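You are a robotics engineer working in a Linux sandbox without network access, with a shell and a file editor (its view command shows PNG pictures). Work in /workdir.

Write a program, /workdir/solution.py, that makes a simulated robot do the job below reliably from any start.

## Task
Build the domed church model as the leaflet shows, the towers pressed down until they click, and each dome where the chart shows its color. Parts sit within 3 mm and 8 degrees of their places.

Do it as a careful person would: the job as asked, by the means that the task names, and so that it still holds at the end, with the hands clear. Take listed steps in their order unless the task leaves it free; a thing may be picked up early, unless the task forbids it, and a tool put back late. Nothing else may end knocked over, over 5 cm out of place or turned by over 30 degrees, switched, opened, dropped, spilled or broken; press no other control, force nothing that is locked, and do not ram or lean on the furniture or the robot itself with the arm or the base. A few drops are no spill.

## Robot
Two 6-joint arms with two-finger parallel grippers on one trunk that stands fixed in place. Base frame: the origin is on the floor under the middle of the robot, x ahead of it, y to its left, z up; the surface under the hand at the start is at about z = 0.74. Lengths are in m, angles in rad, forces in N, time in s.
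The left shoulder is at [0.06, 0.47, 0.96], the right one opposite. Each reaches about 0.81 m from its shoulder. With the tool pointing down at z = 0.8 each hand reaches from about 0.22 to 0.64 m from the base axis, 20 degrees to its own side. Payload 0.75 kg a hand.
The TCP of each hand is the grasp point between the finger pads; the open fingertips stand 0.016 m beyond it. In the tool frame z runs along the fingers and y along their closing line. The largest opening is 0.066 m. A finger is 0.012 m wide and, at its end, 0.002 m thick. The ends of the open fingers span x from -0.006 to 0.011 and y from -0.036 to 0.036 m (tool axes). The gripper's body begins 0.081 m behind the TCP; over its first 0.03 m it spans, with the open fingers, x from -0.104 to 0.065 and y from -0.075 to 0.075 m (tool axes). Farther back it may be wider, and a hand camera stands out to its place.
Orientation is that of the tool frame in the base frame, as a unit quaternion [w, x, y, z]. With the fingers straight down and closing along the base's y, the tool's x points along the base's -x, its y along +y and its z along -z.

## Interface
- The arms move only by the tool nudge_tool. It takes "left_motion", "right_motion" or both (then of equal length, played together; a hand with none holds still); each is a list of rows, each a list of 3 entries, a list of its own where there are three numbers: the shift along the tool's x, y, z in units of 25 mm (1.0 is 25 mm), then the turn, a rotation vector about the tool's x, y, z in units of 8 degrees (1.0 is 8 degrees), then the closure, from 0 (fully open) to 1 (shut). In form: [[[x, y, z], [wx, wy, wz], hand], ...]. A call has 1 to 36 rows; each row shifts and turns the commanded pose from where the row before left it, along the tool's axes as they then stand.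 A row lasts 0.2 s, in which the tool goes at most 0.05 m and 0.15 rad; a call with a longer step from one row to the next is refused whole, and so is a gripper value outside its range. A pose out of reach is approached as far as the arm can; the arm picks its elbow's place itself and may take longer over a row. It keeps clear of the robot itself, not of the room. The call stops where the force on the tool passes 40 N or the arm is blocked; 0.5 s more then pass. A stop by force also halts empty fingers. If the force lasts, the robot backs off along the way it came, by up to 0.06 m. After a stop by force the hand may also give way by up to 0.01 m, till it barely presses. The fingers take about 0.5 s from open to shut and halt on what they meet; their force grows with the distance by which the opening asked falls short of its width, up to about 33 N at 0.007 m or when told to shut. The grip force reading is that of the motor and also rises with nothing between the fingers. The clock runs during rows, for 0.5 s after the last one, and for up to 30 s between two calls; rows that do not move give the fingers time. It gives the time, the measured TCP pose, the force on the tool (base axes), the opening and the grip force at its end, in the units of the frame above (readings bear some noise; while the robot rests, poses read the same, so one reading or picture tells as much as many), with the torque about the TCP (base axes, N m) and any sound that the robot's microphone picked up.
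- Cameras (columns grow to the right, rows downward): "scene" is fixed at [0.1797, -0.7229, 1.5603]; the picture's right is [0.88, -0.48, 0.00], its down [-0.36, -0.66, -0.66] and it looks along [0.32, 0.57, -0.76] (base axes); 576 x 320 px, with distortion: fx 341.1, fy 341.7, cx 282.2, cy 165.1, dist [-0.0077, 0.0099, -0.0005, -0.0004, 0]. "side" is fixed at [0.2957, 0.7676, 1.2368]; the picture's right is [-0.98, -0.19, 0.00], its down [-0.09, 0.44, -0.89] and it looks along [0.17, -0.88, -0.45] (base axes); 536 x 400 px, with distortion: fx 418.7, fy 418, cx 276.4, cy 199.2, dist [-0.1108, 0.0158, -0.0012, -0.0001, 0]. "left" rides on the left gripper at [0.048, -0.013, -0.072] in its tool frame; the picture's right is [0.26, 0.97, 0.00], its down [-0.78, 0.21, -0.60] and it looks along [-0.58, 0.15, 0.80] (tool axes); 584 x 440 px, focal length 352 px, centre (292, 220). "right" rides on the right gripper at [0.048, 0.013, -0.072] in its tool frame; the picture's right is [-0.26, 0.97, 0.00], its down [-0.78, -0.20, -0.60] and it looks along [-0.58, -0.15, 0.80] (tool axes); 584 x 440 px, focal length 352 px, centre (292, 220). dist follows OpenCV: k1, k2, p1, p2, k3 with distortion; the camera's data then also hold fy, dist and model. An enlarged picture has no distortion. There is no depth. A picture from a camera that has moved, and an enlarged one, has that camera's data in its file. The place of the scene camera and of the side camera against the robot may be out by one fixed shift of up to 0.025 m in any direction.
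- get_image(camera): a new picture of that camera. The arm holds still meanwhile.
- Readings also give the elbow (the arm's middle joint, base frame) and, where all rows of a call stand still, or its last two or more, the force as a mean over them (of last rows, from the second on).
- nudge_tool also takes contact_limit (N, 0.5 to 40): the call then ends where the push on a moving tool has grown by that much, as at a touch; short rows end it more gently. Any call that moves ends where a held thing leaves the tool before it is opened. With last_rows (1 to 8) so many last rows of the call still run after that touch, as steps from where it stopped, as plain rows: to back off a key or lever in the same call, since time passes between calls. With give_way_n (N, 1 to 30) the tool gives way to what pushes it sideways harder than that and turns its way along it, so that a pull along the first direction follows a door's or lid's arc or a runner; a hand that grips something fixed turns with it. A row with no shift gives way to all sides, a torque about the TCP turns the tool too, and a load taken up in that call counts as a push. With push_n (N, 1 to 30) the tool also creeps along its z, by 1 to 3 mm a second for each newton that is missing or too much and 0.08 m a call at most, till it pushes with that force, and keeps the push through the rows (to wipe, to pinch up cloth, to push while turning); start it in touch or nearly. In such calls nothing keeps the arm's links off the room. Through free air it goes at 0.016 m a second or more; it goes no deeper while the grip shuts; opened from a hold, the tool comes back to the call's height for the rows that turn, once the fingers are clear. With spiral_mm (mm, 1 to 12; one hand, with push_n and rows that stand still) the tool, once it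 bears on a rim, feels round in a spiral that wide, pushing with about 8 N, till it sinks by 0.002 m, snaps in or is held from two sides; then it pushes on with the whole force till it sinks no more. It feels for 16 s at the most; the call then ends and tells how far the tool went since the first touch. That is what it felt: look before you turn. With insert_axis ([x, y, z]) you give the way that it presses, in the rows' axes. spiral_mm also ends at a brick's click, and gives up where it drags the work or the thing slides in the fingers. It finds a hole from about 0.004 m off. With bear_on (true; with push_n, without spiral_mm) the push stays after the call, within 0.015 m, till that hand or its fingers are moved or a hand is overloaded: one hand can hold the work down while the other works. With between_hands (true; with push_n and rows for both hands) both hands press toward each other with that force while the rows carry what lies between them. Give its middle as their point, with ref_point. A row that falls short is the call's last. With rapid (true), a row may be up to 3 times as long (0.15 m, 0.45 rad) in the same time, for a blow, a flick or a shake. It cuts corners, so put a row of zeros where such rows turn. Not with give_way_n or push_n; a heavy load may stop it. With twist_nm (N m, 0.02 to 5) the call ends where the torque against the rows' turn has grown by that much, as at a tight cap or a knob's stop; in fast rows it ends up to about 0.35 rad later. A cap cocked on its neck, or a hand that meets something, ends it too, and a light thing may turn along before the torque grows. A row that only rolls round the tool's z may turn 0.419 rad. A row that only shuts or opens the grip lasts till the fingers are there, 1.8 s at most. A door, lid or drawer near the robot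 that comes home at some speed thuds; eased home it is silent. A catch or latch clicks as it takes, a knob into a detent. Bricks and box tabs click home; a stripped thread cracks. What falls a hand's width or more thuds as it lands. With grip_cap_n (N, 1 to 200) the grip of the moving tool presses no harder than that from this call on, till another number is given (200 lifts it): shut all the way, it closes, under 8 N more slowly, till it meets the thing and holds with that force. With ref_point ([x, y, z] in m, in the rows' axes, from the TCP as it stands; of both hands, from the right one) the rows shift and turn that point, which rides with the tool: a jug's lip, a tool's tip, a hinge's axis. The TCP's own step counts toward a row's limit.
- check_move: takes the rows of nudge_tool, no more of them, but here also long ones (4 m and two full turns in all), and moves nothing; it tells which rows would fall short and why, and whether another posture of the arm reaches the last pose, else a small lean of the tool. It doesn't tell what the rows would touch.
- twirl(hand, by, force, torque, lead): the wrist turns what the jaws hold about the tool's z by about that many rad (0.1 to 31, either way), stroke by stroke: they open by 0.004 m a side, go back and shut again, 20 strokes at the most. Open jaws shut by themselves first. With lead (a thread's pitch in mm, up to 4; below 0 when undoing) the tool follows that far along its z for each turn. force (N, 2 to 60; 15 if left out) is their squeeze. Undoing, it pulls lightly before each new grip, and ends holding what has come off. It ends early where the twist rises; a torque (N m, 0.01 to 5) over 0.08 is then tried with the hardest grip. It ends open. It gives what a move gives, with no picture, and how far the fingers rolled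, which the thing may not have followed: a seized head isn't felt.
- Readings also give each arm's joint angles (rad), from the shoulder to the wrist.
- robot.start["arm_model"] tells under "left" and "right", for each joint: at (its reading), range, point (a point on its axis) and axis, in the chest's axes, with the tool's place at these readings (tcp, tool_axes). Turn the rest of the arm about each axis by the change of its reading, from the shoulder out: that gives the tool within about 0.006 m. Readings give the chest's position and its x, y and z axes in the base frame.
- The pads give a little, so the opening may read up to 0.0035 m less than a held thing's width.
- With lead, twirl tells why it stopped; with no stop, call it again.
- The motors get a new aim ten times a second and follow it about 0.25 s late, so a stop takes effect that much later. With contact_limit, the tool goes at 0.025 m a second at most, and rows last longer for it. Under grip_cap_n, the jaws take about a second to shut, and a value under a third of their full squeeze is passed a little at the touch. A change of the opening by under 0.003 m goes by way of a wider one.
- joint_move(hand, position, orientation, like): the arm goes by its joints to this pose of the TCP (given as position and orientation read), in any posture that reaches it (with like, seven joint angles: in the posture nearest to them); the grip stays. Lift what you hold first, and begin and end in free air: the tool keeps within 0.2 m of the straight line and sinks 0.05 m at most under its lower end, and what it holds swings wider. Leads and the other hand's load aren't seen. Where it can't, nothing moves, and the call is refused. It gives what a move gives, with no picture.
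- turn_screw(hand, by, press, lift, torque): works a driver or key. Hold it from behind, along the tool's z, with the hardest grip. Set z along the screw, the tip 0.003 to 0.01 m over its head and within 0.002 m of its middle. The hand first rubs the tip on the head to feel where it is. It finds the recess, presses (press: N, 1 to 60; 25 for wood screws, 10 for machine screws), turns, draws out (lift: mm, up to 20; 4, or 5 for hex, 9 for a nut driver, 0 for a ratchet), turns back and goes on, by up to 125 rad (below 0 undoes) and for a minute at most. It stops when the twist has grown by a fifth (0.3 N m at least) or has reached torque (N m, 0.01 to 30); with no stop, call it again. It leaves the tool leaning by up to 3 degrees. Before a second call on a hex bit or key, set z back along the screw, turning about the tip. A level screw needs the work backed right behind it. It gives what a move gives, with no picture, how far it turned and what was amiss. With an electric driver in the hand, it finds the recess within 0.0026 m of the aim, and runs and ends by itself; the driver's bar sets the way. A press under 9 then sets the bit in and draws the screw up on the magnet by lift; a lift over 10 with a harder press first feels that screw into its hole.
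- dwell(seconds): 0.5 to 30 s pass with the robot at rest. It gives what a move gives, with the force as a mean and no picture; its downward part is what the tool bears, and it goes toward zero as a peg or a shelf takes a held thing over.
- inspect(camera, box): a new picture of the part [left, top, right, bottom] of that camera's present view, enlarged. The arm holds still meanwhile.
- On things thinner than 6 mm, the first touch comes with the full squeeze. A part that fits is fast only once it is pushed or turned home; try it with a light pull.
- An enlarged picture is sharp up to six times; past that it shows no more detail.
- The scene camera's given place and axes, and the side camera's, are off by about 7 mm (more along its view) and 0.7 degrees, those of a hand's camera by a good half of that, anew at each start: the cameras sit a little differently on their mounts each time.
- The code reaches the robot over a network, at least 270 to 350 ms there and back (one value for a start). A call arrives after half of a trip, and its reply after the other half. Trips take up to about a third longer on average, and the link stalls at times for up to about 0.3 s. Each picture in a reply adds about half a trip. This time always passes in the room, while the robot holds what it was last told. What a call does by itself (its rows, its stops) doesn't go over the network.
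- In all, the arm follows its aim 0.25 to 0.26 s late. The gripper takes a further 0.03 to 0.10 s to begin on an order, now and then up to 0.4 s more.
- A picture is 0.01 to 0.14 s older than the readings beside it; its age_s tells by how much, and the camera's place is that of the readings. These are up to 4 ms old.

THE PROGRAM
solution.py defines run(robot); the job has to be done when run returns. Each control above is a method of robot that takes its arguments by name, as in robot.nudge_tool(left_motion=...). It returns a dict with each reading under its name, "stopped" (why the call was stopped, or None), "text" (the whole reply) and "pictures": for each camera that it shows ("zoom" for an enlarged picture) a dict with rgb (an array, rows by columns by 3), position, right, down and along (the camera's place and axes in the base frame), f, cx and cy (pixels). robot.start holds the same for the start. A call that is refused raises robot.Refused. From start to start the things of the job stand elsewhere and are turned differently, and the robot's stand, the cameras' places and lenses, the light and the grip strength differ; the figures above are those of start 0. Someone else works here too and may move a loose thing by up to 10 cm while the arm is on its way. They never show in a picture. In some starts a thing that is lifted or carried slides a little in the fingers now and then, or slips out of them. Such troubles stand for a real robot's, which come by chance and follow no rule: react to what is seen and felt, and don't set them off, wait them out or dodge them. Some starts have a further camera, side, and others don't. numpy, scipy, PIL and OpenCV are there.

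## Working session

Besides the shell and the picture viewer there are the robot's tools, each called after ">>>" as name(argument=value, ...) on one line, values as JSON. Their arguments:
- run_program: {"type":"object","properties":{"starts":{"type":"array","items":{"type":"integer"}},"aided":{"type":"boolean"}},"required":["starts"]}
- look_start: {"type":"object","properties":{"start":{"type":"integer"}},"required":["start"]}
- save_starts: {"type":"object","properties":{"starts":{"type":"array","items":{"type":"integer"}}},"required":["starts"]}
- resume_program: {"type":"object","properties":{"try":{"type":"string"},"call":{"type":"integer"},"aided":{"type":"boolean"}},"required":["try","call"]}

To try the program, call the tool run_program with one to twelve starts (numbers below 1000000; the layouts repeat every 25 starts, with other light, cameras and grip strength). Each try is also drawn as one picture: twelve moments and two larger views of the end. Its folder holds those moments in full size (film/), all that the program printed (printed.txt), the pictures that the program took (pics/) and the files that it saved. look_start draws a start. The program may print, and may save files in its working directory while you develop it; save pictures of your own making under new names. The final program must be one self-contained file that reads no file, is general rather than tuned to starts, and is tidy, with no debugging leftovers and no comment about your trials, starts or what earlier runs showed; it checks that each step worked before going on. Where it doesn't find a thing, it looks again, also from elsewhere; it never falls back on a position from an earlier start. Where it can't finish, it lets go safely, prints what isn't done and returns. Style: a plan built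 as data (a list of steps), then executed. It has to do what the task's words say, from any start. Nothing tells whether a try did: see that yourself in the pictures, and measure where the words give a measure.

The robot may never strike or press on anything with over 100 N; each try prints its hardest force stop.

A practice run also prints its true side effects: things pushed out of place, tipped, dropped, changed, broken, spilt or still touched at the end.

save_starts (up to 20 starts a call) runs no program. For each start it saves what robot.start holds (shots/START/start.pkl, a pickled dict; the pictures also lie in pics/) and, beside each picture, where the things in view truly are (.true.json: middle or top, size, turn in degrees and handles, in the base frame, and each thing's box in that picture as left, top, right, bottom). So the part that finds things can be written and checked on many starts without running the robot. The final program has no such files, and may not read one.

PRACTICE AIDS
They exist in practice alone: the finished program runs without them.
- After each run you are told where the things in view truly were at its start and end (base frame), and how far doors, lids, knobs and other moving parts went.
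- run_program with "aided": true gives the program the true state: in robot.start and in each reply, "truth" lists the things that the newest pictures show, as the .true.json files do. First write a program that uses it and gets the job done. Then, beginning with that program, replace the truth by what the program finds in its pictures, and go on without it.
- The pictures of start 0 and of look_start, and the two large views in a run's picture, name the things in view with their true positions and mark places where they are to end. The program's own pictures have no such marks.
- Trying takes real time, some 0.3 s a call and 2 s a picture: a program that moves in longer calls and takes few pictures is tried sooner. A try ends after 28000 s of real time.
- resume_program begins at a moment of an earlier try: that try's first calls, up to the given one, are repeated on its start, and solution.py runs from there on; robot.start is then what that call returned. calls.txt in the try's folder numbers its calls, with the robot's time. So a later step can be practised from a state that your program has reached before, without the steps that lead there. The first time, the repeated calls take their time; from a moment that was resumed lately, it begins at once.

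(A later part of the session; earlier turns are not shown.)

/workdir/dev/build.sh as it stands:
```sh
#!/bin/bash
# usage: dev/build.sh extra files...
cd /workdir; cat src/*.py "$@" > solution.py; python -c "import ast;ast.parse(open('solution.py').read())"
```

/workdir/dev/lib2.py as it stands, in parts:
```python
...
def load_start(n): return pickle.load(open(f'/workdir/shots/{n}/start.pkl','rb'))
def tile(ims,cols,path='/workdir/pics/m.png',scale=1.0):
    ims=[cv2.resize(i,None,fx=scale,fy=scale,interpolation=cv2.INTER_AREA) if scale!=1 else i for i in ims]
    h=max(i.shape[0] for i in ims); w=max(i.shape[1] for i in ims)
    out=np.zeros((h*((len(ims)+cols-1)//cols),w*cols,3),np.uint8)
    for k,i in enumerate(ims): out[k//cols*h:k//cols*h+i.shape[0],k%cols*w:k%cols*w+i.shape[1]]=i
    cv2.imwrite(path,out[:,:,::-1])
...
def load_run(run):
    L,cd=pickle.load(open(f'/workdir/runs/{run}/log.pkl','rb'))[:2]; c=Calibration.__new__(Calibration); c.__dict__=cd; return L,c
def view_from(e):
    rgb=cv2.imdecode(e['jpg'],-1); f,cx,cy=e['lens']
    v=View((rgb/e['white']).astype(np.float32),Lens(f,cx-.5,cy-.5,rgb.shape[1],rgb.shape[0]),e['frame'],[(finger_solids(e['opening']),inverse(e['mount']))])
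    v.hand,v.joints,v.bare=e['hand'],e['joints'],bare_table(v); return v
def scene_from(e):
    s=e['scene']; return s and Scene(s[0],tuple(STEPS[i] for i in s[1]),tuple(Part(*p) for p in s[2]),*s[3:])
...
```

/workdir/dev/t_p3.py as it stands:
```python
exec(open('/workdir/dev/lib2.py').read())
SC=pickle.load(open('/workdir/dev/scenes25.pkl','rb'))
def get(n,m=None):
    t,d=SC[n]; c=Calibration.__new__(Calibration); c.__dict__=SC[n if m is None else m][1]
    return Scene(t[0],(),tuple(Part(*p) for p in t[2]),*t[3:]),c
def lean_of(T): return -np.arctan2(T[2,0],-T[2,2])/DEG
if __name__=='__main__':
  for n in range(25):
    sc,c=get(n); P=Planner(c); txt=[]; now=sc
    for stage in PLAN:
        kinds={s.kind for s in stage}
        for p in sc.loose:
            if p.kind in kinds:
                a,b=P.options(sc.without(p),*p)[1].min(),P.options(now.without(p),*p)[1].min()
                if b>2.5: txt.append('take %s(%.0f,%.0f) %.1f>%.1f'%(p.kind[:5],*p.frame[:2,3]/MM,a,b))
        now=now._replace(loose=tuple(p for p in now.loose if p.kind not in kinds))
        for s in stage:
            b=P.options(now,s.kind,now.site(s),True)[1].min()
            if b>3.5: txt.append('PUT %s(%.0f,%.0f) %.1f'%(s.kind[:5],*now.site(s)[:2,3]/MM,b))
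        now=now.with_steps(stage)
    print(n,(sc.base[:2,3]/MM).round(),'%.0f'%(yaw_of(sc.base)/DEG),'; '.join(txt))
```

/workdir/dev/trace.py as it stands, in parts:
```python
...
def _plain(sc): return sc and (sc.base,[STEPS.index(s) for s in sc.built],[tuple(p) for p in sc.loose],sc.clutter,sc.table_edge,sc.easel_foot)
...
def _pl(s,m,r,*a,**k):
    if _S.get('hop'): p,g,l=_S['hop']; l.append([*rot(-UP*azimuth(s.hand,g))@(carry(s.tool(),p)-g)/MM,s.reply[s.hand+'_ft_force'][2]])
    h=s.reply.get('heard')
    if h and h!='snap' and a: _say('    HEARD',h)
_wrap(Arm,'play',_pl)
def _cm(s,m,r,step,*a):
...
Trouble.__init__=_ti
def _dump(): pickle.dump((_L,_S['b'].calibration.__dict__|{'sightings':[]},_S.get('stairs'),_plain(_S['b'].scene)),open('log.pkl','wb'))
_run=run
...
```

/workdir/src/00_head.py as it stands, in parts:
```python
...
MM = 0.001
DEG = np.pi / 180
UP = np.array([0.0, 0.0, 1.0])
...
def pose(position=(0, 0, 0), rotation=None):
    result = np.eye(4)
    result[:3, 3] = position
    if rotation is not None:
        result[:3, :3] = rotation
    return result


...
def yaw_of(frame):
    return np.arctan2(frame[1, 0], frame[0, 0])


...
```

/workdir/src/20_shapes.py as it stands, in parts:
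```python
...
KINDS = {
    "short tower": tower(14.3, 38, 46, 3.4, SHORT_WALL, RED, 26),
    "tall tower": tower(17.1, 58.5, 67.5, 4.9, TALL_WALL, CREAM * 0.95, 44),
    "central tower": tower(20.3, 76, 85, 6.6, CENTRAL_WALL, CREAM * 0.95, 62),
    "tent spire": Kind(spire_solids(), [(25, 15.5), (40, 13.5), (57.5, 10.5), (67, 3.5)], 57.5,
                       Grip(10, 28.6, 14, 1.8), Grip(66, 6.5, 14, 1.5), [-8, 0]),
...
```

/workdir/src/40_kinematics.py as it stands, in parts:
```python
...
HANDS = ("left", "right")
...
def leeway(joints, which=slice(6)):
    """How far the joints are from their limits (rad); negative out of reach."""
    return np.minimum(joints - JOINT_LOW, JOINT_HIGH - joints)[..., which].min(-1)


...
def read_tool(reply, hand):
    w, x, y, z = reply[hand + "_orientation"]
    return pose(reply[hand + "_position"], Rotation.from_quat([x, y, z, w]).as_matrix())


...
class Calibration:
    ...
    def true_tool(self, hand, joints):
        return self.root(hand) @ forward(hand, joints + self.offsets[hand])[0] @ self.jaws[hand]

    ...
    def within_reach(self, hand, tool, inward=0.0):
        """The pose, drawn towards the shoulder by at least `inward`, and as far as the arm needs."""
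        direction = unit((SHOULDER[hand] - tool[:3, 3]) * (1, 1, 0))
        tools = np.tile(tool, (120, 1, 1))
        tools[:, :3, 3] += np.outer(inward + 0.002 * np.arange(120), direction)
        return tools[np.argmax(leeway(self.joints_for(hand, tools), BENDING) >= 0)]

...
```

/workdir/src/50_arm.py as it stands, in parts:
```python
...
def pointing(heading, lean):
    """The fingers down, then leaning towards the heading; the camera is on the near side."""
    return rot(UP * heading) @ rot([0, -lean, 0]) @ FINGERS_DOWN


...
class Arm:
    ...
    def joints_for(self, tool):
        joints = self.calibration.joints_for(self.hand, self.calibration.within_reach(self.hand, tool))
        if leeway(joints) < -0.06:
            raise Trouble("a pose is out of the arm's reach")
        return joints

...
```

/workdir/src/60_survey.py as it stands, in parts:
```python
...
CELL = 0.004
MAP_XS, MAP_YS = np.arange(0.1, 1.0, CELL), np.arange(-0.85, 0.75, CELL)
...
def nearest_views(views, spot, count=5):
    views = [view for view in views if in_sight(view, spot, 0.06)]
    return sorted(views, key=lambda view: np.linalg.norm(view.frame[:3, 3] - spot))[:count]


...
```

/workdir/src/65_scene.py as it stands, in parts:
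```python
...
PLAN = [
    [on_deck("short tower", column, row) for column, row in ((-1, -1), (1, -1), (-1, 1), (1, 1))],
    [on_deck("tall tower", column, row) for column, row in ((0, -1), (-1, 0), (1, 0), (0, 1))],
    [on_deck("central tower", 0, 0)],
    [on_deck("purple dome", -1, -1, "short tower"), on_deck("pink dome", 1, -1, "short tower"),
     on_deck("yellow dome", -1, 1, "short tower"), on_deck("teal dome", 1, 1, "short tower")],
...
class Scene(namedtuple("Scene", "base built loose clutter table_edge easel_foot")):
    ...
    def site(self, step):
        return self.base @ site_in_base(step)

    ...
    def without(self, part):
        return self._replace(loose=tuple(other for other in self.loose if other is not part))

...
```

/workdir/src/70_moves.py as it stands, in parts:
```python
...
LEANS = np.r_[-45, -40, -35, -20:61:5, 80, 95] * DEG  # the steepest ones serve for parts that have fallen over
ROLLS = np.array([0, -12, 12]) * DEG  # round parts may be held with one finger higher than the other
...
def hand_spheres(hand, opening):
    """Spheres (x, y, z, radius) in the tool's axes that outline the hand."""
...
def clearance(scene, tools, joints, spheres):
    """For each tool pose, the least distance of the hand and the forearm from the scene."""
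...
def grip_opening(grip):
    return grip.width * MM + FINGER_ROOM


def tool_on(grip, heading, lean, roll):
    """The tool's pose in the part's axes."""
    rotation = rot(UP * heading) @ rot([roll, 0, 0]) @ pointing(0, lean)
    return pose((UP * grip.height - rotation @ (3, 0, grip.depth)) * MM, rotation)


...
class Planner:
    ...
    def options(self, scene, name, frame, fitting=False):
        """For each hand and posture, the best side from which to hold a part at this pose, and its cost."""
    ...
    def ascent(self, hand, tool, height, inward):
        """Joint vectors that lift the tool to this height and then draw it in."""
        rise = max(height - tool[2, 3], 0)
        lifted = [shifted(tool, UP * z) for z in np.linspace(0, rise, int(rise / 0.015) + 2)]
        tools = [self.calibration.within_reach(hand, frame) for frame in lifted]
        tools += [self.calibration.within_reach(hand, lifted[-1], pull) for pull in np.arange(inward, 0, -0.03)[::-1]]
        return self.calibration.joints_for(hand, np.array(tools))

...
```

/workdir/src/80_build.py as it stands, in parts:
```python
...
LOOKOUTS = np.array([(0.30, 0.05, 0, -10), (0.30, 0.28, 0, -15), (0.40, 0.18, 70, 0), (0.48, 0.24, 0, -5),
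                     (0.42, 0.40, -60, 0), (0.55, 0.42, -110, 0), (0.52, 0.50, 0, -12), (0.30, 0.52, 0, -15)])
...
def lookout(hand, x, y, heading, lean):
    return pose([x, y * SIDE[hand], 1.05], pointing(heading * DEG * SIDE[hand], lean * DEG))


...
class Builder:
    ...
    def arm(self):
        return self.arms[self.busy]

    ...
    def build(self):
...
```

```bash
cd /workdir; grep -B14 -m1 "2334 TROUBLE" runs/037_start12/trace.txt | cut -c1-200;  grep -B12 -m1 "3652 TROUBLE" runs/037_start12/trace.txt | cut -c1-200; grep -B12 -m1 "4108 TROUBLE" runs/037_start9/trace.txt | cut -c1-200; grep -B8 -m1 "2580 TROUBLE" runs/037_start20/trace.txt | cut -c1-200
```

```text
2241   #127 part (0.0 0.1 0.9|0.1 -0.2 0.0) s0.27 u0.10
2247     descend n5 land r-1.9 t-0.1 | end r-1.9 t-0.1 z1.5 | free 1.9 F0.2
2251   #128 part (-0.0 -0.1 -0.0|-0.0 -0.2 -0.0) s0.30 u0.08
2266     descend n12 land r0.3 t0.1 | end r0.3 t0.1 z0.1 | free 1.4 F0.8
2270     w27.0
2272 MOUNT teal dome [ 553. -186.  820.]
2294     w27.0
2294   #129 load [ 0.2  0.2 -3.6] tilt [-0.1 -1.1 -0. ] s0.27 w27.0
2294   #129 site (-0.5 0.3 0.1|-0.3 0.1 -0.2) s0.53 n900
2302   #130 load [ 0.3  0.1 -0.3] tilt [-0.1  0.2  0. ] s0.23 w27.0
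2302   #130 site (0.0 0.1 0.2|0.1 -0.1 -0.1) s0.52 n900
2322     descend n12 land r-0.2 t0.1 | end r0.5 t-0.0 z-8.5 | free -0.4 F7.7
2325   #131 site (-0.2 -0.2 -0.3|0.1 -0.1 -0.3) s0.47 n900
2325   #131 mounted s0.35 u0.14 [-0.1 -0.   0.7] tilt 0.9
2334 TROUBLE the arm does not get where it is sent #131 scores [0.52, 0.47, 0.35] u [0.14000000059604645] tool [ 534. -194.  871.] w42.0
3552     descend n12 land r-0.1 t0.4 | end r0.6 t0.5 z-2.2 | free 1.2 F7.6
3560   #199 load [ 0.1  0.  -0.1] tilt [0. 0. 0.] s0.39 w28.1
3560   #199 site (-0.4 -0.1 -0.1|-0.0 0.0 -0.0) s0.40 n900
3579     descend n15 land r0.4 t0.5 | end r0.3 t0.1 z-8.9 | free 2.1 F6.0
3581   #200 site (0.1 0.0 0.0|-0.2 -0.0 -0.1) s0.39 n900
3581   #200 mounted s0.38 u0.19 [-0.1  0.3 -0.4] tilt 0.3
3586 PICK gold dome  [ 308. -314.] right  lean -0/0 (-0/0) cost 0.6
3601   #201 part (-0.3 -0.0 -1.5|-0.1 0.0 0.0) s0.66 u0.15
3607   #202 part (-0.3 0.3 0.5|0.1 0.3 -0.0) s0.28 u0.16
3619     descend n10 land r-0.2 t-0.5 | end r-0.2 t-0.5 z1.9 | free 1.4 F1.0
3623     w21.3
3626 MOUNT gold dome [ 475. -124.  916.]
3652 TROUBLE the arm does not get where it is sent #202 scores [0.38, 0.66, 0.28] u [0.1599999964237213] tool [ 458. -138.  953.] w21.0
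4009   #222 part (-0.5 0.2 0.3|-0.4 -0.1 -0.0) s0.44 u0.12
4018     descend n8 land r-0.4 t0.2 | end r-0.4 t0.2 z1.6 | free 2.1 F1.3
4022     w21.4
4024 MOUNT gold dome [549. -18. 916.]
4042     w21.4
4042   #223 load [ 0.1  0.2 -2.1] tilt [-0.2  0.5  0.2] s0.48 w21.4
4042   #223 site (0.4 -1.5 0.1|-0.1 -0.0 0.3) s0.54 n900
4050   #224 load [-0.   0.   0.1] tilt [ 0.  -0.2 -0. ] s0.50 w21.4
4050   #224 site (-0.2 0.2 0.5|-0.1 -0.0 0.1) s0.36 n900
4074     descend n19 land r-0.4 t-0.9 | end r1.2 t-0.1 z-9.3 | free 0.5 F5.2
4075   #225 site (-0.1 -0.1 -0.2|0.2 -0.1 -0.0) s0.42 n900
4075   #225 mounted s0.44 u0.16 [ 0.3  0.2 -0.5] tilt 1.2
4108 TROUBLE the arm does not get where it is sent #225 scores [0.36, 0.42, 0.44] u [0.1599999964237213] tool [ 291.   65. 1025.] w45.8
2530   #131 load [-0.  0. -0.] tilt [ 0.   0.3 -0. ] s0.30 w34.8
2530   #131 site (0.3 -0.0 0.1|-0.1 0.2 0.4) s0.35 n900
2553     descend n19 land r-0.3 t0.0 | end r1.4 t0.2 z-8.9 | free 1.5 F7.3
2555   #132 site (-0.3 0.3 -0.2|-0.0 -0.2 -0.3) s0.18 n900
2555   #132 mounted s0.17 u0.28 [-0.5  0.9  0.6] tilt 1.4
2558 PICK orange dome  [ 318. -440.] right  lean 40/0 (40/0) cost 3.3
2578     RE-AIM (-20.9 21.9 6.3|5.9 -8.3 2.0)
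2579     RE-AIM (-21.3 22.3 7.9|6.1 -8.1 2.3)
2580 TROUBLE the arm does not get where it is sent #132 scores [0.35, 0.18, 0.17] u [0.2800000011920929] tool [ 199. -504.  913.] w49.8
```

```bash
cd /workdir; cat > dev/t_a1.py <<'E'
exec(open('/workdir/dev/lib2.py').read())
for run,n in (('037_start12',131),('037_start12',55),('037_start12',202),('037_start9',225),('037_start20',132)):
    L,c=load_run(run); e=L[n]; h=e['hand']; q=e['joints']; T=c.true_tool(h,q)
    print(run,n,h,'q',q,'offs',c.offsets[h],'tool',T[:3,3],'back',c.joints_for(h,T)-q)
    P=Planner(c); a=P.ascent(h,T,T[2,3]+0.053,0)
    for j in a: print('    ',j,c.true_tool(h,j)[:3,3],round(leeway(j),3))
    for hh in HANDS: print('  lookouts',hh,np.array([leeway(c.joints_for(hh,c.within_reach(hh,lookout(hh,*p)))) for p in LOOKOUTS]))
E
python dev/t_a1.py
```

```text
037_start12 131 right q [0.518 0.955 0.739 0.011 1.463 0.062] offs [-0.001 -0.004  0.007  0.007 -0.004 -0.046] tool [ 0.556 -0.184  0.849] back [-0. -0.  0.  0. -0. -0.]
     [0.518 0.955 0.739 0.011 1.463 0.062] [ 0.556 -0.184  0.849] 0.139
     [0.518 0.946 0.712 0.011 1.499 0.063] [ 0.556 -0.184  0.862] 0.112
     [0.518 0.939 0.681 0.011 1.537 0.064] [ 0.556 -0.184  0.876] 0.081
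     [0.518 0.936 0.643 0.011 1.578 0.065] [ 0.556 -0.184  0.889] 0.043
     [0.518 0.921 0.628 0.011 1.608 0.065] [ 0.554 -0.185  0.902] 0.028
  lookouts left [0.209 0.384 0.466 0.265 0.569 0.279 0.124 0.358]
  lookouts right [0.213 0.378 0.462 0.266 0.563 0.28  0.118 0.353]
037_start12 55 right q [ 0.511  1.064  0.706  0.092  0.85  -0.148] offs [-0.001 -0.004  0.007  0.007 -0.004 -0.046] tool [ 0.649 -0.123  0.822] back [ 0. -0.  0.  0. -0.  0.]
     [ 0.511  1.064  0.706  0.092  0.85  -0.148] [ 0.649 -0.123  0.822] 0.096
     [ 0.511  1.048  0.694  0.089  0.878 -0.144] [ 0.649 -0.123  0.836] 0.094
     [ 0.511  1.033  0.678  0.087  0.908 -0.14 ] [ 0.649 -0.123  0.849] 0.078
     [ 0.511  1.021  0.658  0.085  0.941 -0.136] [ 0.649 -0.123  0.862] 0.058
     [ 0.511  1.011  0.632  0.082  0.976 -0.132] [ 0.649 -0.123  0.875] 0.032
  lookouts left [0.209 0.384 0.466 0.265 0.569 0.279 0.124 0.358]
  lookouts right [0.213 0.378 0.462 0.266 0.563 0.28  0.118 0.353]
037_start12 202 right q [ 0.567  0.282  2.299 -0.02   0.56   0.066] offs [-0.001 -0.004  0.007  0.007 -0.004 -0.046] tool [ 0.312 -0.311  0.78 ] back [-0. -0.  0.  0. -0. -0.]
     [ 0.567  0.282  2.299 -0.02   0.56   0.066] [ 0.312 -0.311  0.78 ] 0.44
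     [ 0.567  0.24   2.295 -0.019  0.606  0.065] [ 0.312 -0.311  0.793] 0.486
     [ 0.567  0.199  2.289 -0.019  0.653  0.064] [ 0.312 -0.311  0.806] 0.533
     [ 0.567  0.16   2.281 -0.018  0.701  0.064] [ 0.312 -0.311  0.819] 0.569
     [ 0.567  0.122  2.27  -0.017  0.749  0.063] [ 0.312 -0.311  0.833] 0.58
  lookouts left [0.209 0.384 0.466 0.265 0.569 0.279 0.124 0.358]
  lookouts right [0.213 0.378 0.462 0.266 0.563 0.28  0.118 0.353]
037_start9 225 right q [ 0.728  0.742  0.96   0.089  0.756 -0.095] offs [-0.004  0.003  0.     0.009  0.045 -0.062] tool [ 0.547 -0.021  0.943] back [ 0. -0.  0.  0.  0.  0.]
     [ 0.728  0.742  0.96   0.089  0.756 -0.095] [ 0.547 -0.021  0.943] 0.36
     [ 0.729  0.735  0.928  0.086  0.794 -0.09 ] [ 0.547 -0.021  0.957] 0.328
     [ 0.729  0.73   0.893  0.083  0.834 -0.085] [ 0.547 -0.021  0.97 ] 0.293
     [ 0.729  0.728  0.853  0.079  0.876 -0.08 ] [ 0.547 -0.021  0.983] 0.253
     [ 0.729  0.729  0.807  0.077  0.921 -0.076] [ 0.547 -0.021  0.996] 0.207
  lookouts left [0.199 0.4   0.483 0.257 0.586 0.284 0.139 0.376]
  lookouts right [0.213 0.427 0.508 0.272 0.612 0.287 0.168 0.401]
037_start20 132 right q [ 0.778  0.899  0.954 -0.232  0.601  0.249] offs [-0.018 -0.009  0.011  0.068 -0.014 -0.022] tool [ 0.57  -0.012  0.868] back [ 0. -0.  0.  0. -0.  0.]
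     [ 0.778  0.899  0.954 -0.232  0.601  0.249] [ 0.57  -0.012  0.868] 0.261
     [ 0.778  0.882  0.941 -0.225  0.63   0.241] [ 0.57  -0.012  0.881] 0.278
     [ 0.778  0.867  0.925 -0.219  0.661  0.233] [ 0.57  -0.012  0.894] 0.293
     [ 0.779  0.853  0.905 -0.213  0.694  0.225] [ 0.57  -0.012  0.908] 0.305
     [ 0.779  0.841  0.883 -0.207  0.728  0.218] [ 0.57  -0.012  0.921] 0.283
  lookouts left [0.169 0.386 0.463 0.241 0.573 0.274 0.125 0.361]
  lookouts right [0.199 0.376 0.457 0.259 0.559 0.285 0.115 0.35 ]
```

```bash
cd /workdir; python - <<'E'
s=open('dev/trace.py').read()
s=s.replace("""    h=s.reply.get('heard')
""","""    h=s.reply.get('heard')
    if a: _S.setdefault('plays',[]).append((s.reply['t'],s.hand,s.aim[:3].astype('f4'),read_tool(s.reply,s.hand)[:3].astype('f4'),s.lead.astype('f4'),np.float32(s.reply[s.hand+'_ft_force']),len(a[0]),bool(_S['b'].load),s.reply['text'][:s.reply['text'].find('t:')][:300]))
""")
s=s.replace("_plain(_S['b'].scene)),open","_plain(_S['b'].scene),_S.get('plays')),open")
open('dev/trace.py','w').write(s)
E
cat > dev/exp2.py <<'E'


# ---- experiment: stop early
class Enough(Exception): pass
_co=Builder.carry_out
def _co2(self,move):
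    if self.arm.reply['t']>800: raise Enough()
    _co(self,move)
Builder.carry_out=_co2
def run(robot):
    try: Builder(robot).build()
    except Enough: print('enough')
E
dev/build.sh dev/exp2.py dev/trace.py
```

```text
(no output)
```

>>> run_program(starts=[12,9,20], aided=true)

```text
start 12: the program ran to its end; ended at 1922 s after 749 calls; force stops 0; side effects: none; picture: runs/038_start12/film.png
truly, at the start (base frame, m): church model base middle [0.466, -0.108, 0.763], turned -84.0 degrees; small dome middle [0.28, -0.417, 0.766], turned -65.0 degrees; small dome middle [0.507, 0.192, 0.766], turned 6.0 degrees; small dome middle [0.343, -0.406, 0.766], turned -43.0 degrees; small dome middle [0.35, 0.222, 0.766], turned -161.0 degrees; large dome middle [0.521, 0.302, 0.77], turned 29.0 degrees; large dome middle [0.437, -0.45, 0.77], turned -21.0 degrees; large dome middle [0.503, 0.098, 0.77], turned -116.0 degrees; large dome middle [0.6, -0.407, 0.77], turned 78.0 degrees; tent spire middle [0.284, -0.205, 0.773], turned 33.0 degrees; top dome middle [0.309, -0.314, 0.763], turned -33.0 degrees; model tree middle [0.64, 0.141, 0.762], turned -47.0 degrees; short tower middle [0.332, 0.128, 0.767], turned -163.0 degrees; short tower middle [0.645, -0.034, 0.767], turned -165.0 degrees; short tower middle [0.44, 0.275, 0.767], turned -100.0 degrees; short tower middle [0.647, -0.135, 0.767], turned 160.0 degrees
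truly, at the end (base frame, m): church model base middle [0.466, -0.108, 0.763], turned -84.0 degrees; small dome middle [0.28, -0.417, 0.766], turned -65.0 degrees; small dome middle [0.507, 0.192, 0.766], turned 6.0 degrees; small dome middle [0.343, -0.406, 0.766], turned -43.0 degrees; small dome middle [0.35, 0.222, 0.766], turned -161.0 degrees; large dome middle [0.521, 0.302, 0.77], turned 29.0 degrees; large dome middle [0.437, -0.45, 0.77], turned -21.0 degrees; large dome middle [0.503, 0.098, 0.77], turned -116.0 degrees; large dome middle [0.6, -0.407, 0.77], turned 78.0 degrees; tent spire middle [0.284, -0.205, 0.773], turned 33.0 degrees; top dome middle [0.309, -0.314, 0.763], turned -33.0 degrees; model tree middle [0.64, 0.141, 0.762], turned -47.0 degrees; short tower middle [0.332, 0.128, 0.767], turned -163.0 degrees; short tower middle [0.645, -0.034, 0.767], turned -165.0 degrees; short tower middle [0.44, 0.275, 0.767], turned -100.0 degrees; short tower middle [0.716, -0.141, 0.767], turned 153.0 degrees
built; 0; pics; 257; real 1312s cpu 63s mem 309;  119 TROUBLE the short tower is not where it was #16 scores [0.01, 0.01, 0.;  240 TROUBLE no grip gets the short tower to its place #32 scores [0.1, 0.0;  362 TROUBLE no grip gets the short tower to its place #48 scores [0.63, 0.;  481 TROUBLE no grip gets the short tower to its place #64 scores [0.63, 0.;  601 TROUBLE no grip gets the short tower to its place #80 scores [0.63, 0.;  716 TROUBLE no grip gets the short tower to its place #96 scores [0.63, 0.; Not done, or not seen to be: short tower, short tower, short tower, short tower, tall tower, tall to

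start 9: the program ran to its end; ended at 845 s after 418 calls; force stops 0; side effects: none; picture: runs/038_start9/film.png
truly, at the start (base frame, m): church model base middle [0.573, -0.011, 0.763], turned 177.0 degrees; small dome middle [0.364, -0.324, 0.766], turned -40.0 degrees; small dome middle [0.539, 0.313, 0.766], turned 156.0 degrees; small dome middle [0.638, -0.179, 0.766], turned -170.0 degrees; small dome middle [0.358, 0.053, 0.766], turned 44.0 degrees; large dome middle [0.435, 0.465, 0.77], turned 87.0 degrees; large dome middle [0.358, -0.223, 0.77], turned 37.0 degrees; large dome middle [0.321, 0.147, 0.77], turned -170.0 degrees; large dome middle [0.565, -0.369, 0.77], turned -25.0 degrees; tent spire middle [0.451, -0.27, 0.773], turned -143.0 degrees; top dome middle [0.698, -0.238, 0.763], turned 20.0 degrees; model tree middle [0.4, 0.317, 0.762], turned 160.0 degrees; short tower middle [0.379, 0.377, 0.767], turned 55.0 degrees; short tower middle [0.301, -0.112, 0.767], turned 75.0 degrees; short tower middle [0.694, 0.186, 0.767], turned 39.0 degrees; short tower middle [0.495, -0.173, 0.767], turned -47.0 degrees
truly, at the end (base frame, m): church model base middle [0.573, -0.011, 0.763], turned 177.0 degrees; small dome middle [0.364, -0.324, 0.766], turned -40.0 degrees; small dome middle [0.539, 0.313, 0.766], turned 156.0 degrees; small dome middle [0.638, -0.179, 0.766], turned -170.0 degrees; small dome middle [0.358, 0.053, 0.766], turned 44.0 degrees; large dome middle [0.435, 0.465, 0.77], turned 87.0 degrees; large dome middle [0.358, -0.223, 0.77], turned 37.0 degrees; large dome middle [0.321, 0.147, 0.77], turned -170.0 degrees; large dome middle [0.565, -0.369, 0.77], turned -25.0 degrees; tent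 spire middle [0.451, -0.27, 0.773], turned -143.0 degrees; top dome middle [0.698, -0.238, 0.763], turned 20.0 degrees; model tree middle [0.4, 0.317, 0.762], turned 160.0 degrees; short tower middle [0.489, 0.055, 0.802], turned 42.0 degrees; short tower middle [0.481, -0.084, 0.802], turned 87.0 degrees; short tower middle [0.629, 0.047, 0.802], turned 42.0 degrees; short tower middle [0.621, -0.093, 0.802], turned -49.0 degrees
built; 5; pics; 52; real 756s cpu 31s mem 313; enough

start 20: the program ran to its end; ended at 866 s after 446 calls; force stops 0; side effects: none; picture: runs/038_start20/film.png
truly, at the start (base frame, m): church model base middle [0.585, -0.098, 0.763], turned 91.0 degrees; small dome middle [0.439, -0.431, 0.766], turned -109.0 degrees; small dome middle [0.626, 0.249, 0.766], turned -134.0 degrees; small dome middle [0.4, -0.38, 0.766], turned -93.0 degrees; small dome middle [0.351, -0.013, 0.766], turned -17.0 degrees; large dome middle [0.576, 0.071, 0.77], turned -94.0 degrees; large dome middle [0.336, -0.143, 0.77], turned 162.0 degrees; large dome middle [0.425, 0.113, 0.77], turned -65.0 degrees; large dome middle [0.317, -0.442, 0.77], turned -145.0 degrees; tent spire middle [0.41, -0.324, 0.773], turned -77.0 degrees; top dome middle [0.677, -0.284, 0.763], turned -25.0 degrees; model tree middle [0.544, 0.13, 0.762], turned -7.0 degrees; short tower middle [0.401, -0.117, 0.767], turned 55.0 degrees; short tower middle [0.553, -0.366, 0.767], turned 103.0 degrees; short tower middle [0.42, 0.035, 0.767], turned -34.0 degrees; short tower middle [0.58, -0.434, 0.767], turned -53.0 degrees
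truly, at the end (base frame, m): church model base middle [0.585, -0.099, 0.763], turned 91.0 degrees; small dome middle [0.439, -0.431, 0.766], turned -109.0 degrees; small dome middle [0.626, 0.249, 0.766], turned -134.0 degrees; small dome middle [0.4, -0.38, 0.766], turned -93.0 degrees; small dome middle [0.351, -0.013, 0.766], turned -17.0 degrees; large dome middle [0.576, 0.071, 0.77], turned -94.0 degrees; large dome middle [0.336, -0.143, 0.77], turned 162.0 degrees; large dome middle [0.425, 0.113, 0.77], turned -65.0 degrees; large dome middle [0.317, -0.442, 0.77], turned -145.0 degrees; tent spire middle [0.41, -0.324, 0.773], turned -77.0 degrees; top dome middle [0.677, -0.284, 0.763], turned -25.0 degrees; model tree middle [0.544, 0.13, 0.762], turned -7.0 degrees; short tower middle [0.508, -0.153, 0.802], turned 47.0 degrees; short tower middle [0.645, -0.01, 0.802], turned 91.0 degrees; short tower middle [0.648, -0.15, 0.802], turned -44.0 degrees; short tower middle [0.505, -0.013, 0.802], turned 1.0 degrees
built; 4; pics; 65; real 788s cpu 38s mem 305;   87 TROUBLE no grip gets the short tower to its place #15 scores [0.7, 0.6; enough
```

```bash
cd /workdir; cat > dev/t_a2.py <<'E'
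exec(open('/workdir/dev/lib2.py').read())
st=load_start(0)
for j in st['arm_model']['right']['joints'] if 'joints' in st['arm_model']['right'] else st['arm_model']['right'].items(): print(j)
for n in (12,9,20):
    D=pickle.load(open(f'runs/038_start{n}/log.pkl','rb')); P=D[4]
    print(n,len(P),collections.Counter(p[-1][:120] for p in P).most_common(3) if 0 else '')
    for h in HANDS:
        R=[p for p in P if p[1]==h]
        A=np.array([np.vstack([p[2],[0,0,0,1]]) for p in R]); B=np.array([np.vstack([p[3],[0,0,0,1]]) for p in R]); lead=np.array([p[4] for p in R]); big=np.array([p[6]>6 for p in R])
        g=(joints_for(h,A)-joints_for(h,B))[big]*1000; t=np.array([p[0] for p in R])[big]
        print(' ',h,len(g),'med',np.median(g,0).round(),'lo',g.min(0).round(),'hi',g.max(0).round())
        g2=g-lead[big]*1000; print('     minus lead: med',np.median(g2,0).round(),'lo',g2.min(0).round(),'hi',g2.max(0).round())
print(P[30][-1])
E
python dev/t_a2.py
```

```text
('at', [1.0458, 0.16144, 0.0, 1.31057, -0.00017, 1.68389, 1.04057])
('range', [[-3.05433, 3.05433], [-1.81514, 1.22173], [0.0, 0.0], [0.03491, 3.10669], [-3.05433, 3.05433], [-1.8326, 2.19911], [-3.05433, 3.05433]])
('point', [[0.06, -0.47, -0.0481], [0.06, -0.47, 0.0], [0.06, -0.47, 0.0], [0.1136, -0.3774, 0.2865], [0.2134, -0.2052, 0.3063], [0.2633, -0.1191, 0.3161], [0.2625, -0.1204, 0.2114]])
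('axis', [[0.0, 0.0, 1.0], [-0.8653, 0.5013, 0.0], [0.0, 0.0, 0.0], [-0.8653, 0.5013, 0.0], [0.4988, 0.8611, 0.0987], [-0.8653, 0.5013, -0.0002], [-0.007, -0.0124, -0.9999]])
('slides', [False, False, False, False, False, False, False])
('tcp', [0.262, -0.1216, 0.1164])
('tool_axes', [[-1.0, -0.0043, 0.0063], [-0.0044, 0.9999, -0.0124], [-0.0062, -0.0124, -0.9999]])
12 462 
  left 128 med [-2. -1. -1.  7.  1. -0.] lo [-12. -18. -17. -13. -13. -14.] hi [ 8. 12. 18. 18. 12.  8.]
     minus lead: med [-3. -7. -1.  6.  1. -1.] lo [-14. -21. -11.  -9. -18. -17.] hi [ 6. 11. 25. 16. 17.  7.]
  right 131 med [ 6. -5.  0. -8. -1.  2.] lo [ -6. -24. -26. -16. -18. -10.] hi [14. 14. 27.  6. 11. 14.]
     minus lead: med [ 4. -2. -4. -8. -1.  0.] lo [ -4. -24. -19. -19. -23. -10.] hi [13. 14. 34.  2.  9. 15.]
9 360 
  left 35 med [-1. -1.  0. -1. -3.  1.] lo [-12. -38.  -8. -50. -16. -16.] hi [ 4.  8. 15. 18. 10. 45.]
     minus lead: med [ -0. -10.   3.   2.  -3.   1.] lo [-14. -24. -11. -51. -21. -17.] hi [ 5. 13. 22. 16.  8. 42.]
  right 38 med [ 1. -0. -4. -8.  5.  2.] lo [ -4. -45. -19. -28. -25. -31.] hi [17. 14. 31. 22. 19. 26.]
     minus lead: med [  1.  -5.  -3. -11.   3.   3.] lo [ -6. -31. -14. -26. -20. -34.] hi [19. 11. 24. 26. 19. 23.]
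20 375 
  left 29 med [-1.  1. -0.  8.  1. -3.] lo [-10. -28. -18.  -8.  -9. -13.] hi [ 3. 13. 10. 19. 10.  7.]
     minus lead: med [-2. -5. -2.  7.  1. -4.] lo [-12. -16. -11.  -4. -13. -14.] hi [ 2.  9. 11. 17. 11.  6.]
  right 46 med [ 1. -9.  4. -4. -5.  1.] lo [ -5. -38.  -9. -57. -18. -15.] hi [ 7.  6. 25. 16. 11. 58.]
     minus lead: med [ -0. -13.   5.  -5.  -4.   2.] lo [ -4. -29.  -9. -53. -23. -12.] hi [ 7.  8. 30. 14.  8. 55.]
```

```bash
cd /workdir; cat > dev/t_a3.py <<'E'
exec(open('/workdir/dev/lib2.py').read())
def state(run,n=None):
    D=pickle.load(open(f'/workdir/runs/{run}/log.pkl','rb')); L,c=load_run(run)
    return (scene_from(L[n]) if n is not None else scene_from(dict(scene=D[3]))),c,L
def why(sc,c,name,frame,hand,grips=None,leans=LEANS):
    K=KINDS[name]
    for grip in grips or (K.body,K.tip):
        if not grip: continue
        print(' ',name,hand,grip)
        for lean in leans:
            T=np.array([frame@tool_on(grip,h,lean,r) for h in np.arange(0,360,45 if K.sided else 15)*DEG for r in ([0] if K.sided or grip.width<15 else ROLLS)])
            q=c.joints_for(hand,T); up=c.joints_for(hand,T+np.outer(np.r_[UP*0.012,0],[0,0,0,1])); room=np.minimum(leeway(q),leeway(up))
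            gap=clearance(sc,T,q,hand_spheres(hand,grip_opening(grip)))
            m=np.minimum(room/0.01,gap/0.002-1); i=m.argmax()
            if m[i]>-9: print('    lean %.0f best room %.3f gap %.1f q'%(lean/DEG,room[i],gap[i]/MM),q[i].round(2),'| max room %.3f (gap %.1f)'%(room.max(),gap[room.argmax()]/MM))
if __name__=='__main__':
    sc,c,L=state('037_start24'); p=[p for p in sc.loose if p.kind=='yellow dome'][0]; print(p.frame[:3,3],sc.easel_foot[((p.frame[1,3]-MAP_YS[0])/CELL).astype(int)]); why(sc.without(p),c,*p,'right')
    sc,c,L=state('038_start12'); p=max([p for p in sc.loose if p.kind=='short tower'],key=lambda p:p.frame[0,3]); print(p.frame[:3,3],yaw_of(p.frame)/DEG,sc.easel_foot[((p.frame[1,3]-MAP_YS[0])/CELL).astype(int)]); why(sc.without(p),c,*p,'right')
    sc,c,L=state('038_start20',16)
    for s in PLAN[0]:
        print(sc.site(s)[:3,3],Planner(c).options(sc,s.kind,sc.site(s),True).costs.min(1))
    s=PLAN[0][1]; 
    for s in PLAN[0]:
        if Planner(c).options(sc,s.kind,sc.site(s),True).costs.min()>3: why(sc,c,s.kind,sc.site(s),'right',[KINDS[s.kind].body]); why(sc,c,s.kind,sc.site(s),'left',[KINDS[s.kind].body])
    L,c=load_run('037_start20'); 
    T=pose([.199,-.504,.913],pointing(0,40*DEG)); print(c.joints_for('right',T))
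E
python dev/t_a3.py
```

```text
[ 0.709 -0.145  0.74 ] 0.7720000000000006
  yellow dome right Grip(height=22, width=28.6, depth=10, play=2.7)
    lean -45 best room -0.038 gap 1.0 q [0.42 1.2  0.75 0.48 0.47 2.81] | max room -0.014 (gap -23.6)
    lean -40 best room -0.058 gap -9.5 q [0.46 1.22 0.67 0.06 0.55 2.74] | max room -0.057 (gap -10.1)
    lean 40 best room -0.084 gap -4.4 q [ 0.47  1.24  0.6   0.05  0.6  -0.39] | max room -0.081 (gap -17.8)
    lean 45 best room -0.038 gap -3.3 q [ 0.47  1.2   0.72  0.04  0.46 -0.05] | max room -0.026 (gap -17.7)
    lean 50 best room -0.017 gap -6.5 q [ 0.42  1.18  0.82  0.65  0.35 -0.51] | max room 0.003 (gap -17.4)
    lean 55 best room 0.004 gap -13.1 q [ 0.47  1.14  0.93  0.27  0.12 -0.28] | max room 0.015 (gap -17.9)
    lean 60 best room 0.006 gap -12.5 q [ 0.42  1.15  0.98  1.82  0.23 -2.16] | max room 0.014 (gap -17.5)
  yellow dome right Grip(height=44.5, width=4.9, depth=13, play=1.5)
    lean -45 best room 0.000 gap -1.1 q [0.4  1.16 0.73 0.48 0.57 2.47] | max room 0.013 (gap -9.7)
    lean -40 best room -0.048 gap -9.6 q [ 0.53  1.21  0.59 -0.31  0.71 -2.65] | max room -0.048 (gap -9.6)
    lean 40 best room -0.043 gap -0.3 q [ 0.47  1.2   0.58  0.02  0.68 -0.03] | max room -0.043 (gap -0.3)
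    lean 45 best room 0.026 gap -0.2 q [ 0.47  1.13  0.76  0.04  0.47 -0.04] | max room 0.026 (gap -0.2)
    lean 50 best room 0.063 gap -0.1 q [ 0.47  1.1   0.89  0.08  0.3  -0.09] | max room 0.063 (gap -0.1)
    lean 55 best room 0.022 gap -0.3 q [ 0.47  1.08  0.98  0.23  0.14 -0.24] | max room 0.056 (gap -15.2)
    lean 60 best room 0.048 gap -7.5 q [ 0.38  1.11  0.97  1.45  0.36 -1.63] | max room 0.061 (gap -15.6)
    lean 80 best room -0.037 gap -14.7 q [ 0.36  1.2   1.06  2.42  0.66 -2.58] | max room -0.024 (gap -36.0)
[ 0.717 -0.14   0.74 ] -5.042927591249336 0.7000000000000005
  short tower right Grip(height=26, width=28.6, depth=14, play=2.7)
  short tower right Grip(height=54, width=6.8, depth=14, play=1.5)
    lean -45 best room 0.000 gap -5.2 q [0.41 1.16 0.69 0.39 0.56 2.63] | max room 0.000 (gap -5.2)
    lean 45 best room -0.024 gap -5.2 q [ 0.41  1.18  0.63  0.36  0.6  -0.47] | max room -0.024 (gap -5.2)
    lean 50 best room 0.028 gap -4.9 q [ 0.4   1.13  0.78  0.55  0.44 -0.67] | max room 0.028 (gap -4.9)
    lean 55 best room 0.054 gap -4.6 q [ 0.4   1.11  0.88  0.88  0.32 -0.99] | max room 0.054 (gap -4.6)
    lean 60 best room 0.063 gap -4.3 q [ 0.39  1.1   0.96  1.38  0.27 -1.49] | max room 0.063 (gap -4.3)
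    lean 80 best room -0.015 gap -15.1 q [ 0.38  1.17  1.07  2.53  0.59 -2.63] | max room -0.015 (gap -15.1)
[ 0.648 -0.147  0.774] [  inf 1.343]
[ 0.644 -0.007  0.774] [inf inf]
[ 0.508 -0.151  0.774] [inf 0.2]
[ 0.504 -0.011  0.774] [1.13  1.007]
  short tower right Grip(height=26, width=28.6, depth=14, play=2.7)
    lean 50 best room -0.066 gap 13.6 q [ 0.76  1.23  0.58 -0.57  0.56  0.67] | max room -0.066 (gap 13.6)
    lean 55 best room -0.020 gap 13.6 q [ 0.77  1.18  0.72 -0.83  0.42  0.94] | max room -0.020 (gap 13.6)
    lean 60 best room -0.001 gap 10.3 q [ 0.77  1.16  0.82 -1.23  0.34  1.33] | max room -0.001 (gap 10.3)
  short tower left Grip(height=26, width=28.6, depth=14, play=2.7)
    lean 60 best room -0.058 gap 10.3 q [-0.81  1.22  0.68  1.06  0.41 -1.24] | max room -0.058 (gap 10.3)
[-1.229 -1.209  2.971  0.647  1.229 -1.427]
```

```bash
cd /workdir; cat dev/top.py; cat > dev/t_a4.py <<'E'
__name__='x'; exec(open('/workdir/dev/t_a3.py').read())
ims=[]
for run,n0 in (('037_start24',77),('038_start12',33)):
    sc,c,L=state(run); print(np.array(sc.clutter)[:,:2],sc.easel_foot[::10])
    V=[view_from(e) for e in L[n0:n0+16]]
    for v in nearest_views(V,np.array([.71,-.14,.74]),2): ims.append(u8(v.colour)[::-1,::-1])
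tile(ims,2)
E
python dev/t_a4.py
```

```text
__name__='x'; exec(open('/workdir/dev/t_p3.py').read())
def top(sc,label=''):
    im=np.full((400,760,3),235,np.uint8); P=lambda p:(int(330-p[1]*620),int(400-(p[0]-0.18)*620))
    C=carry(sc.base,np.array([(a*127.5,b*116.5,0) for a,b in((1,1),(1,-1),(-1,-1),(-1,1))])*MM); cv2.fillPoly(im,[np.array([P(c) for c in C])],(170,170,190))
    C=carry(sc.base,np.array([(17.5+a*97,8.5+b*97,0) for a,b in((1,1),(1,-1),(-1,-1),(-1,1))])*MM); cv2.fillPoly(im,[np.array([P(c) for c in C])],(80,150,110))
    for s in STEPS[:9]+[STEPS[-2]]: cv2.circle(im,P(sc.site(s)[:3,3]),int(KINDS[s.kind].radius*.62),(255,255,255),1)
    for p in sc.loose: cv2.circle(im,P(p.frame[:3,3]),int(KINDS[p.kind].radius*.62),(200,60,60) if 'tower' in p.kind else (60,60,200),-1); cv2.putText(im,p.kind[:3],P(p.frame[:3,3]+(0,-.02,0)),0,.35,(0,0,0))
    for c in sc.clutter: cv2.circle(im,P(c),17,(120,120,120),1)
    cv2.polylines(im,[np.array([P((x,y)) for x,y in zip(sc.easel_foot,MAP_YS)])],False,(0,0,0)); cv2.line(im,P((sc.table_edge,1)),P((sc.table_edge,-1)),(0,0,0))
    for h in HANDS: cv2.circle(im,P(SHOULDER[h]),int(.70*620),(0,160,200),1)
    cv2.putText(im,label,(5,20),0,.7,(255,0,0),2); return im
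if sys.argv[1:]: tile([top(get(int(n))[0],n) for n in sys.argv[1:]],2)
[[0.388 0.53 ]
 [0.484 0.534]
 [0.58  0.538]
 [0.712 0.67 ]] [1.    1.    1.    1.    1.    1.    1.    1.    1.    1.    0.936 0.852 0.792 0.788 0.78  0.776 0.772 0.772 0.772 0.764 0.764 0.764 0.76  0.76  0.756 0.756 0.756 0.752 0.748 0.748 0.968 1.    1.
 1.    1.    1.    1.    1.    1.    1.   ]
[[0.332 0.534]
 [0.428 0.538]
 [0.524 0.538]
 [0.656 0.678]
 [0.688 0.206]] [1.    1.    1.    1.    1.    1.    1.    1.    1.    1.    1.    0.664 0.664 0.696 0.696 0.696 0.696 0.7   0.7   0.7   0.7   0.7   0.7   0.7   0.7   0.7   0.7   0.7   0.7   0.7   0.84  1.    1.
 1.    1.    1.    1.    1.    1.    1.   ]
```

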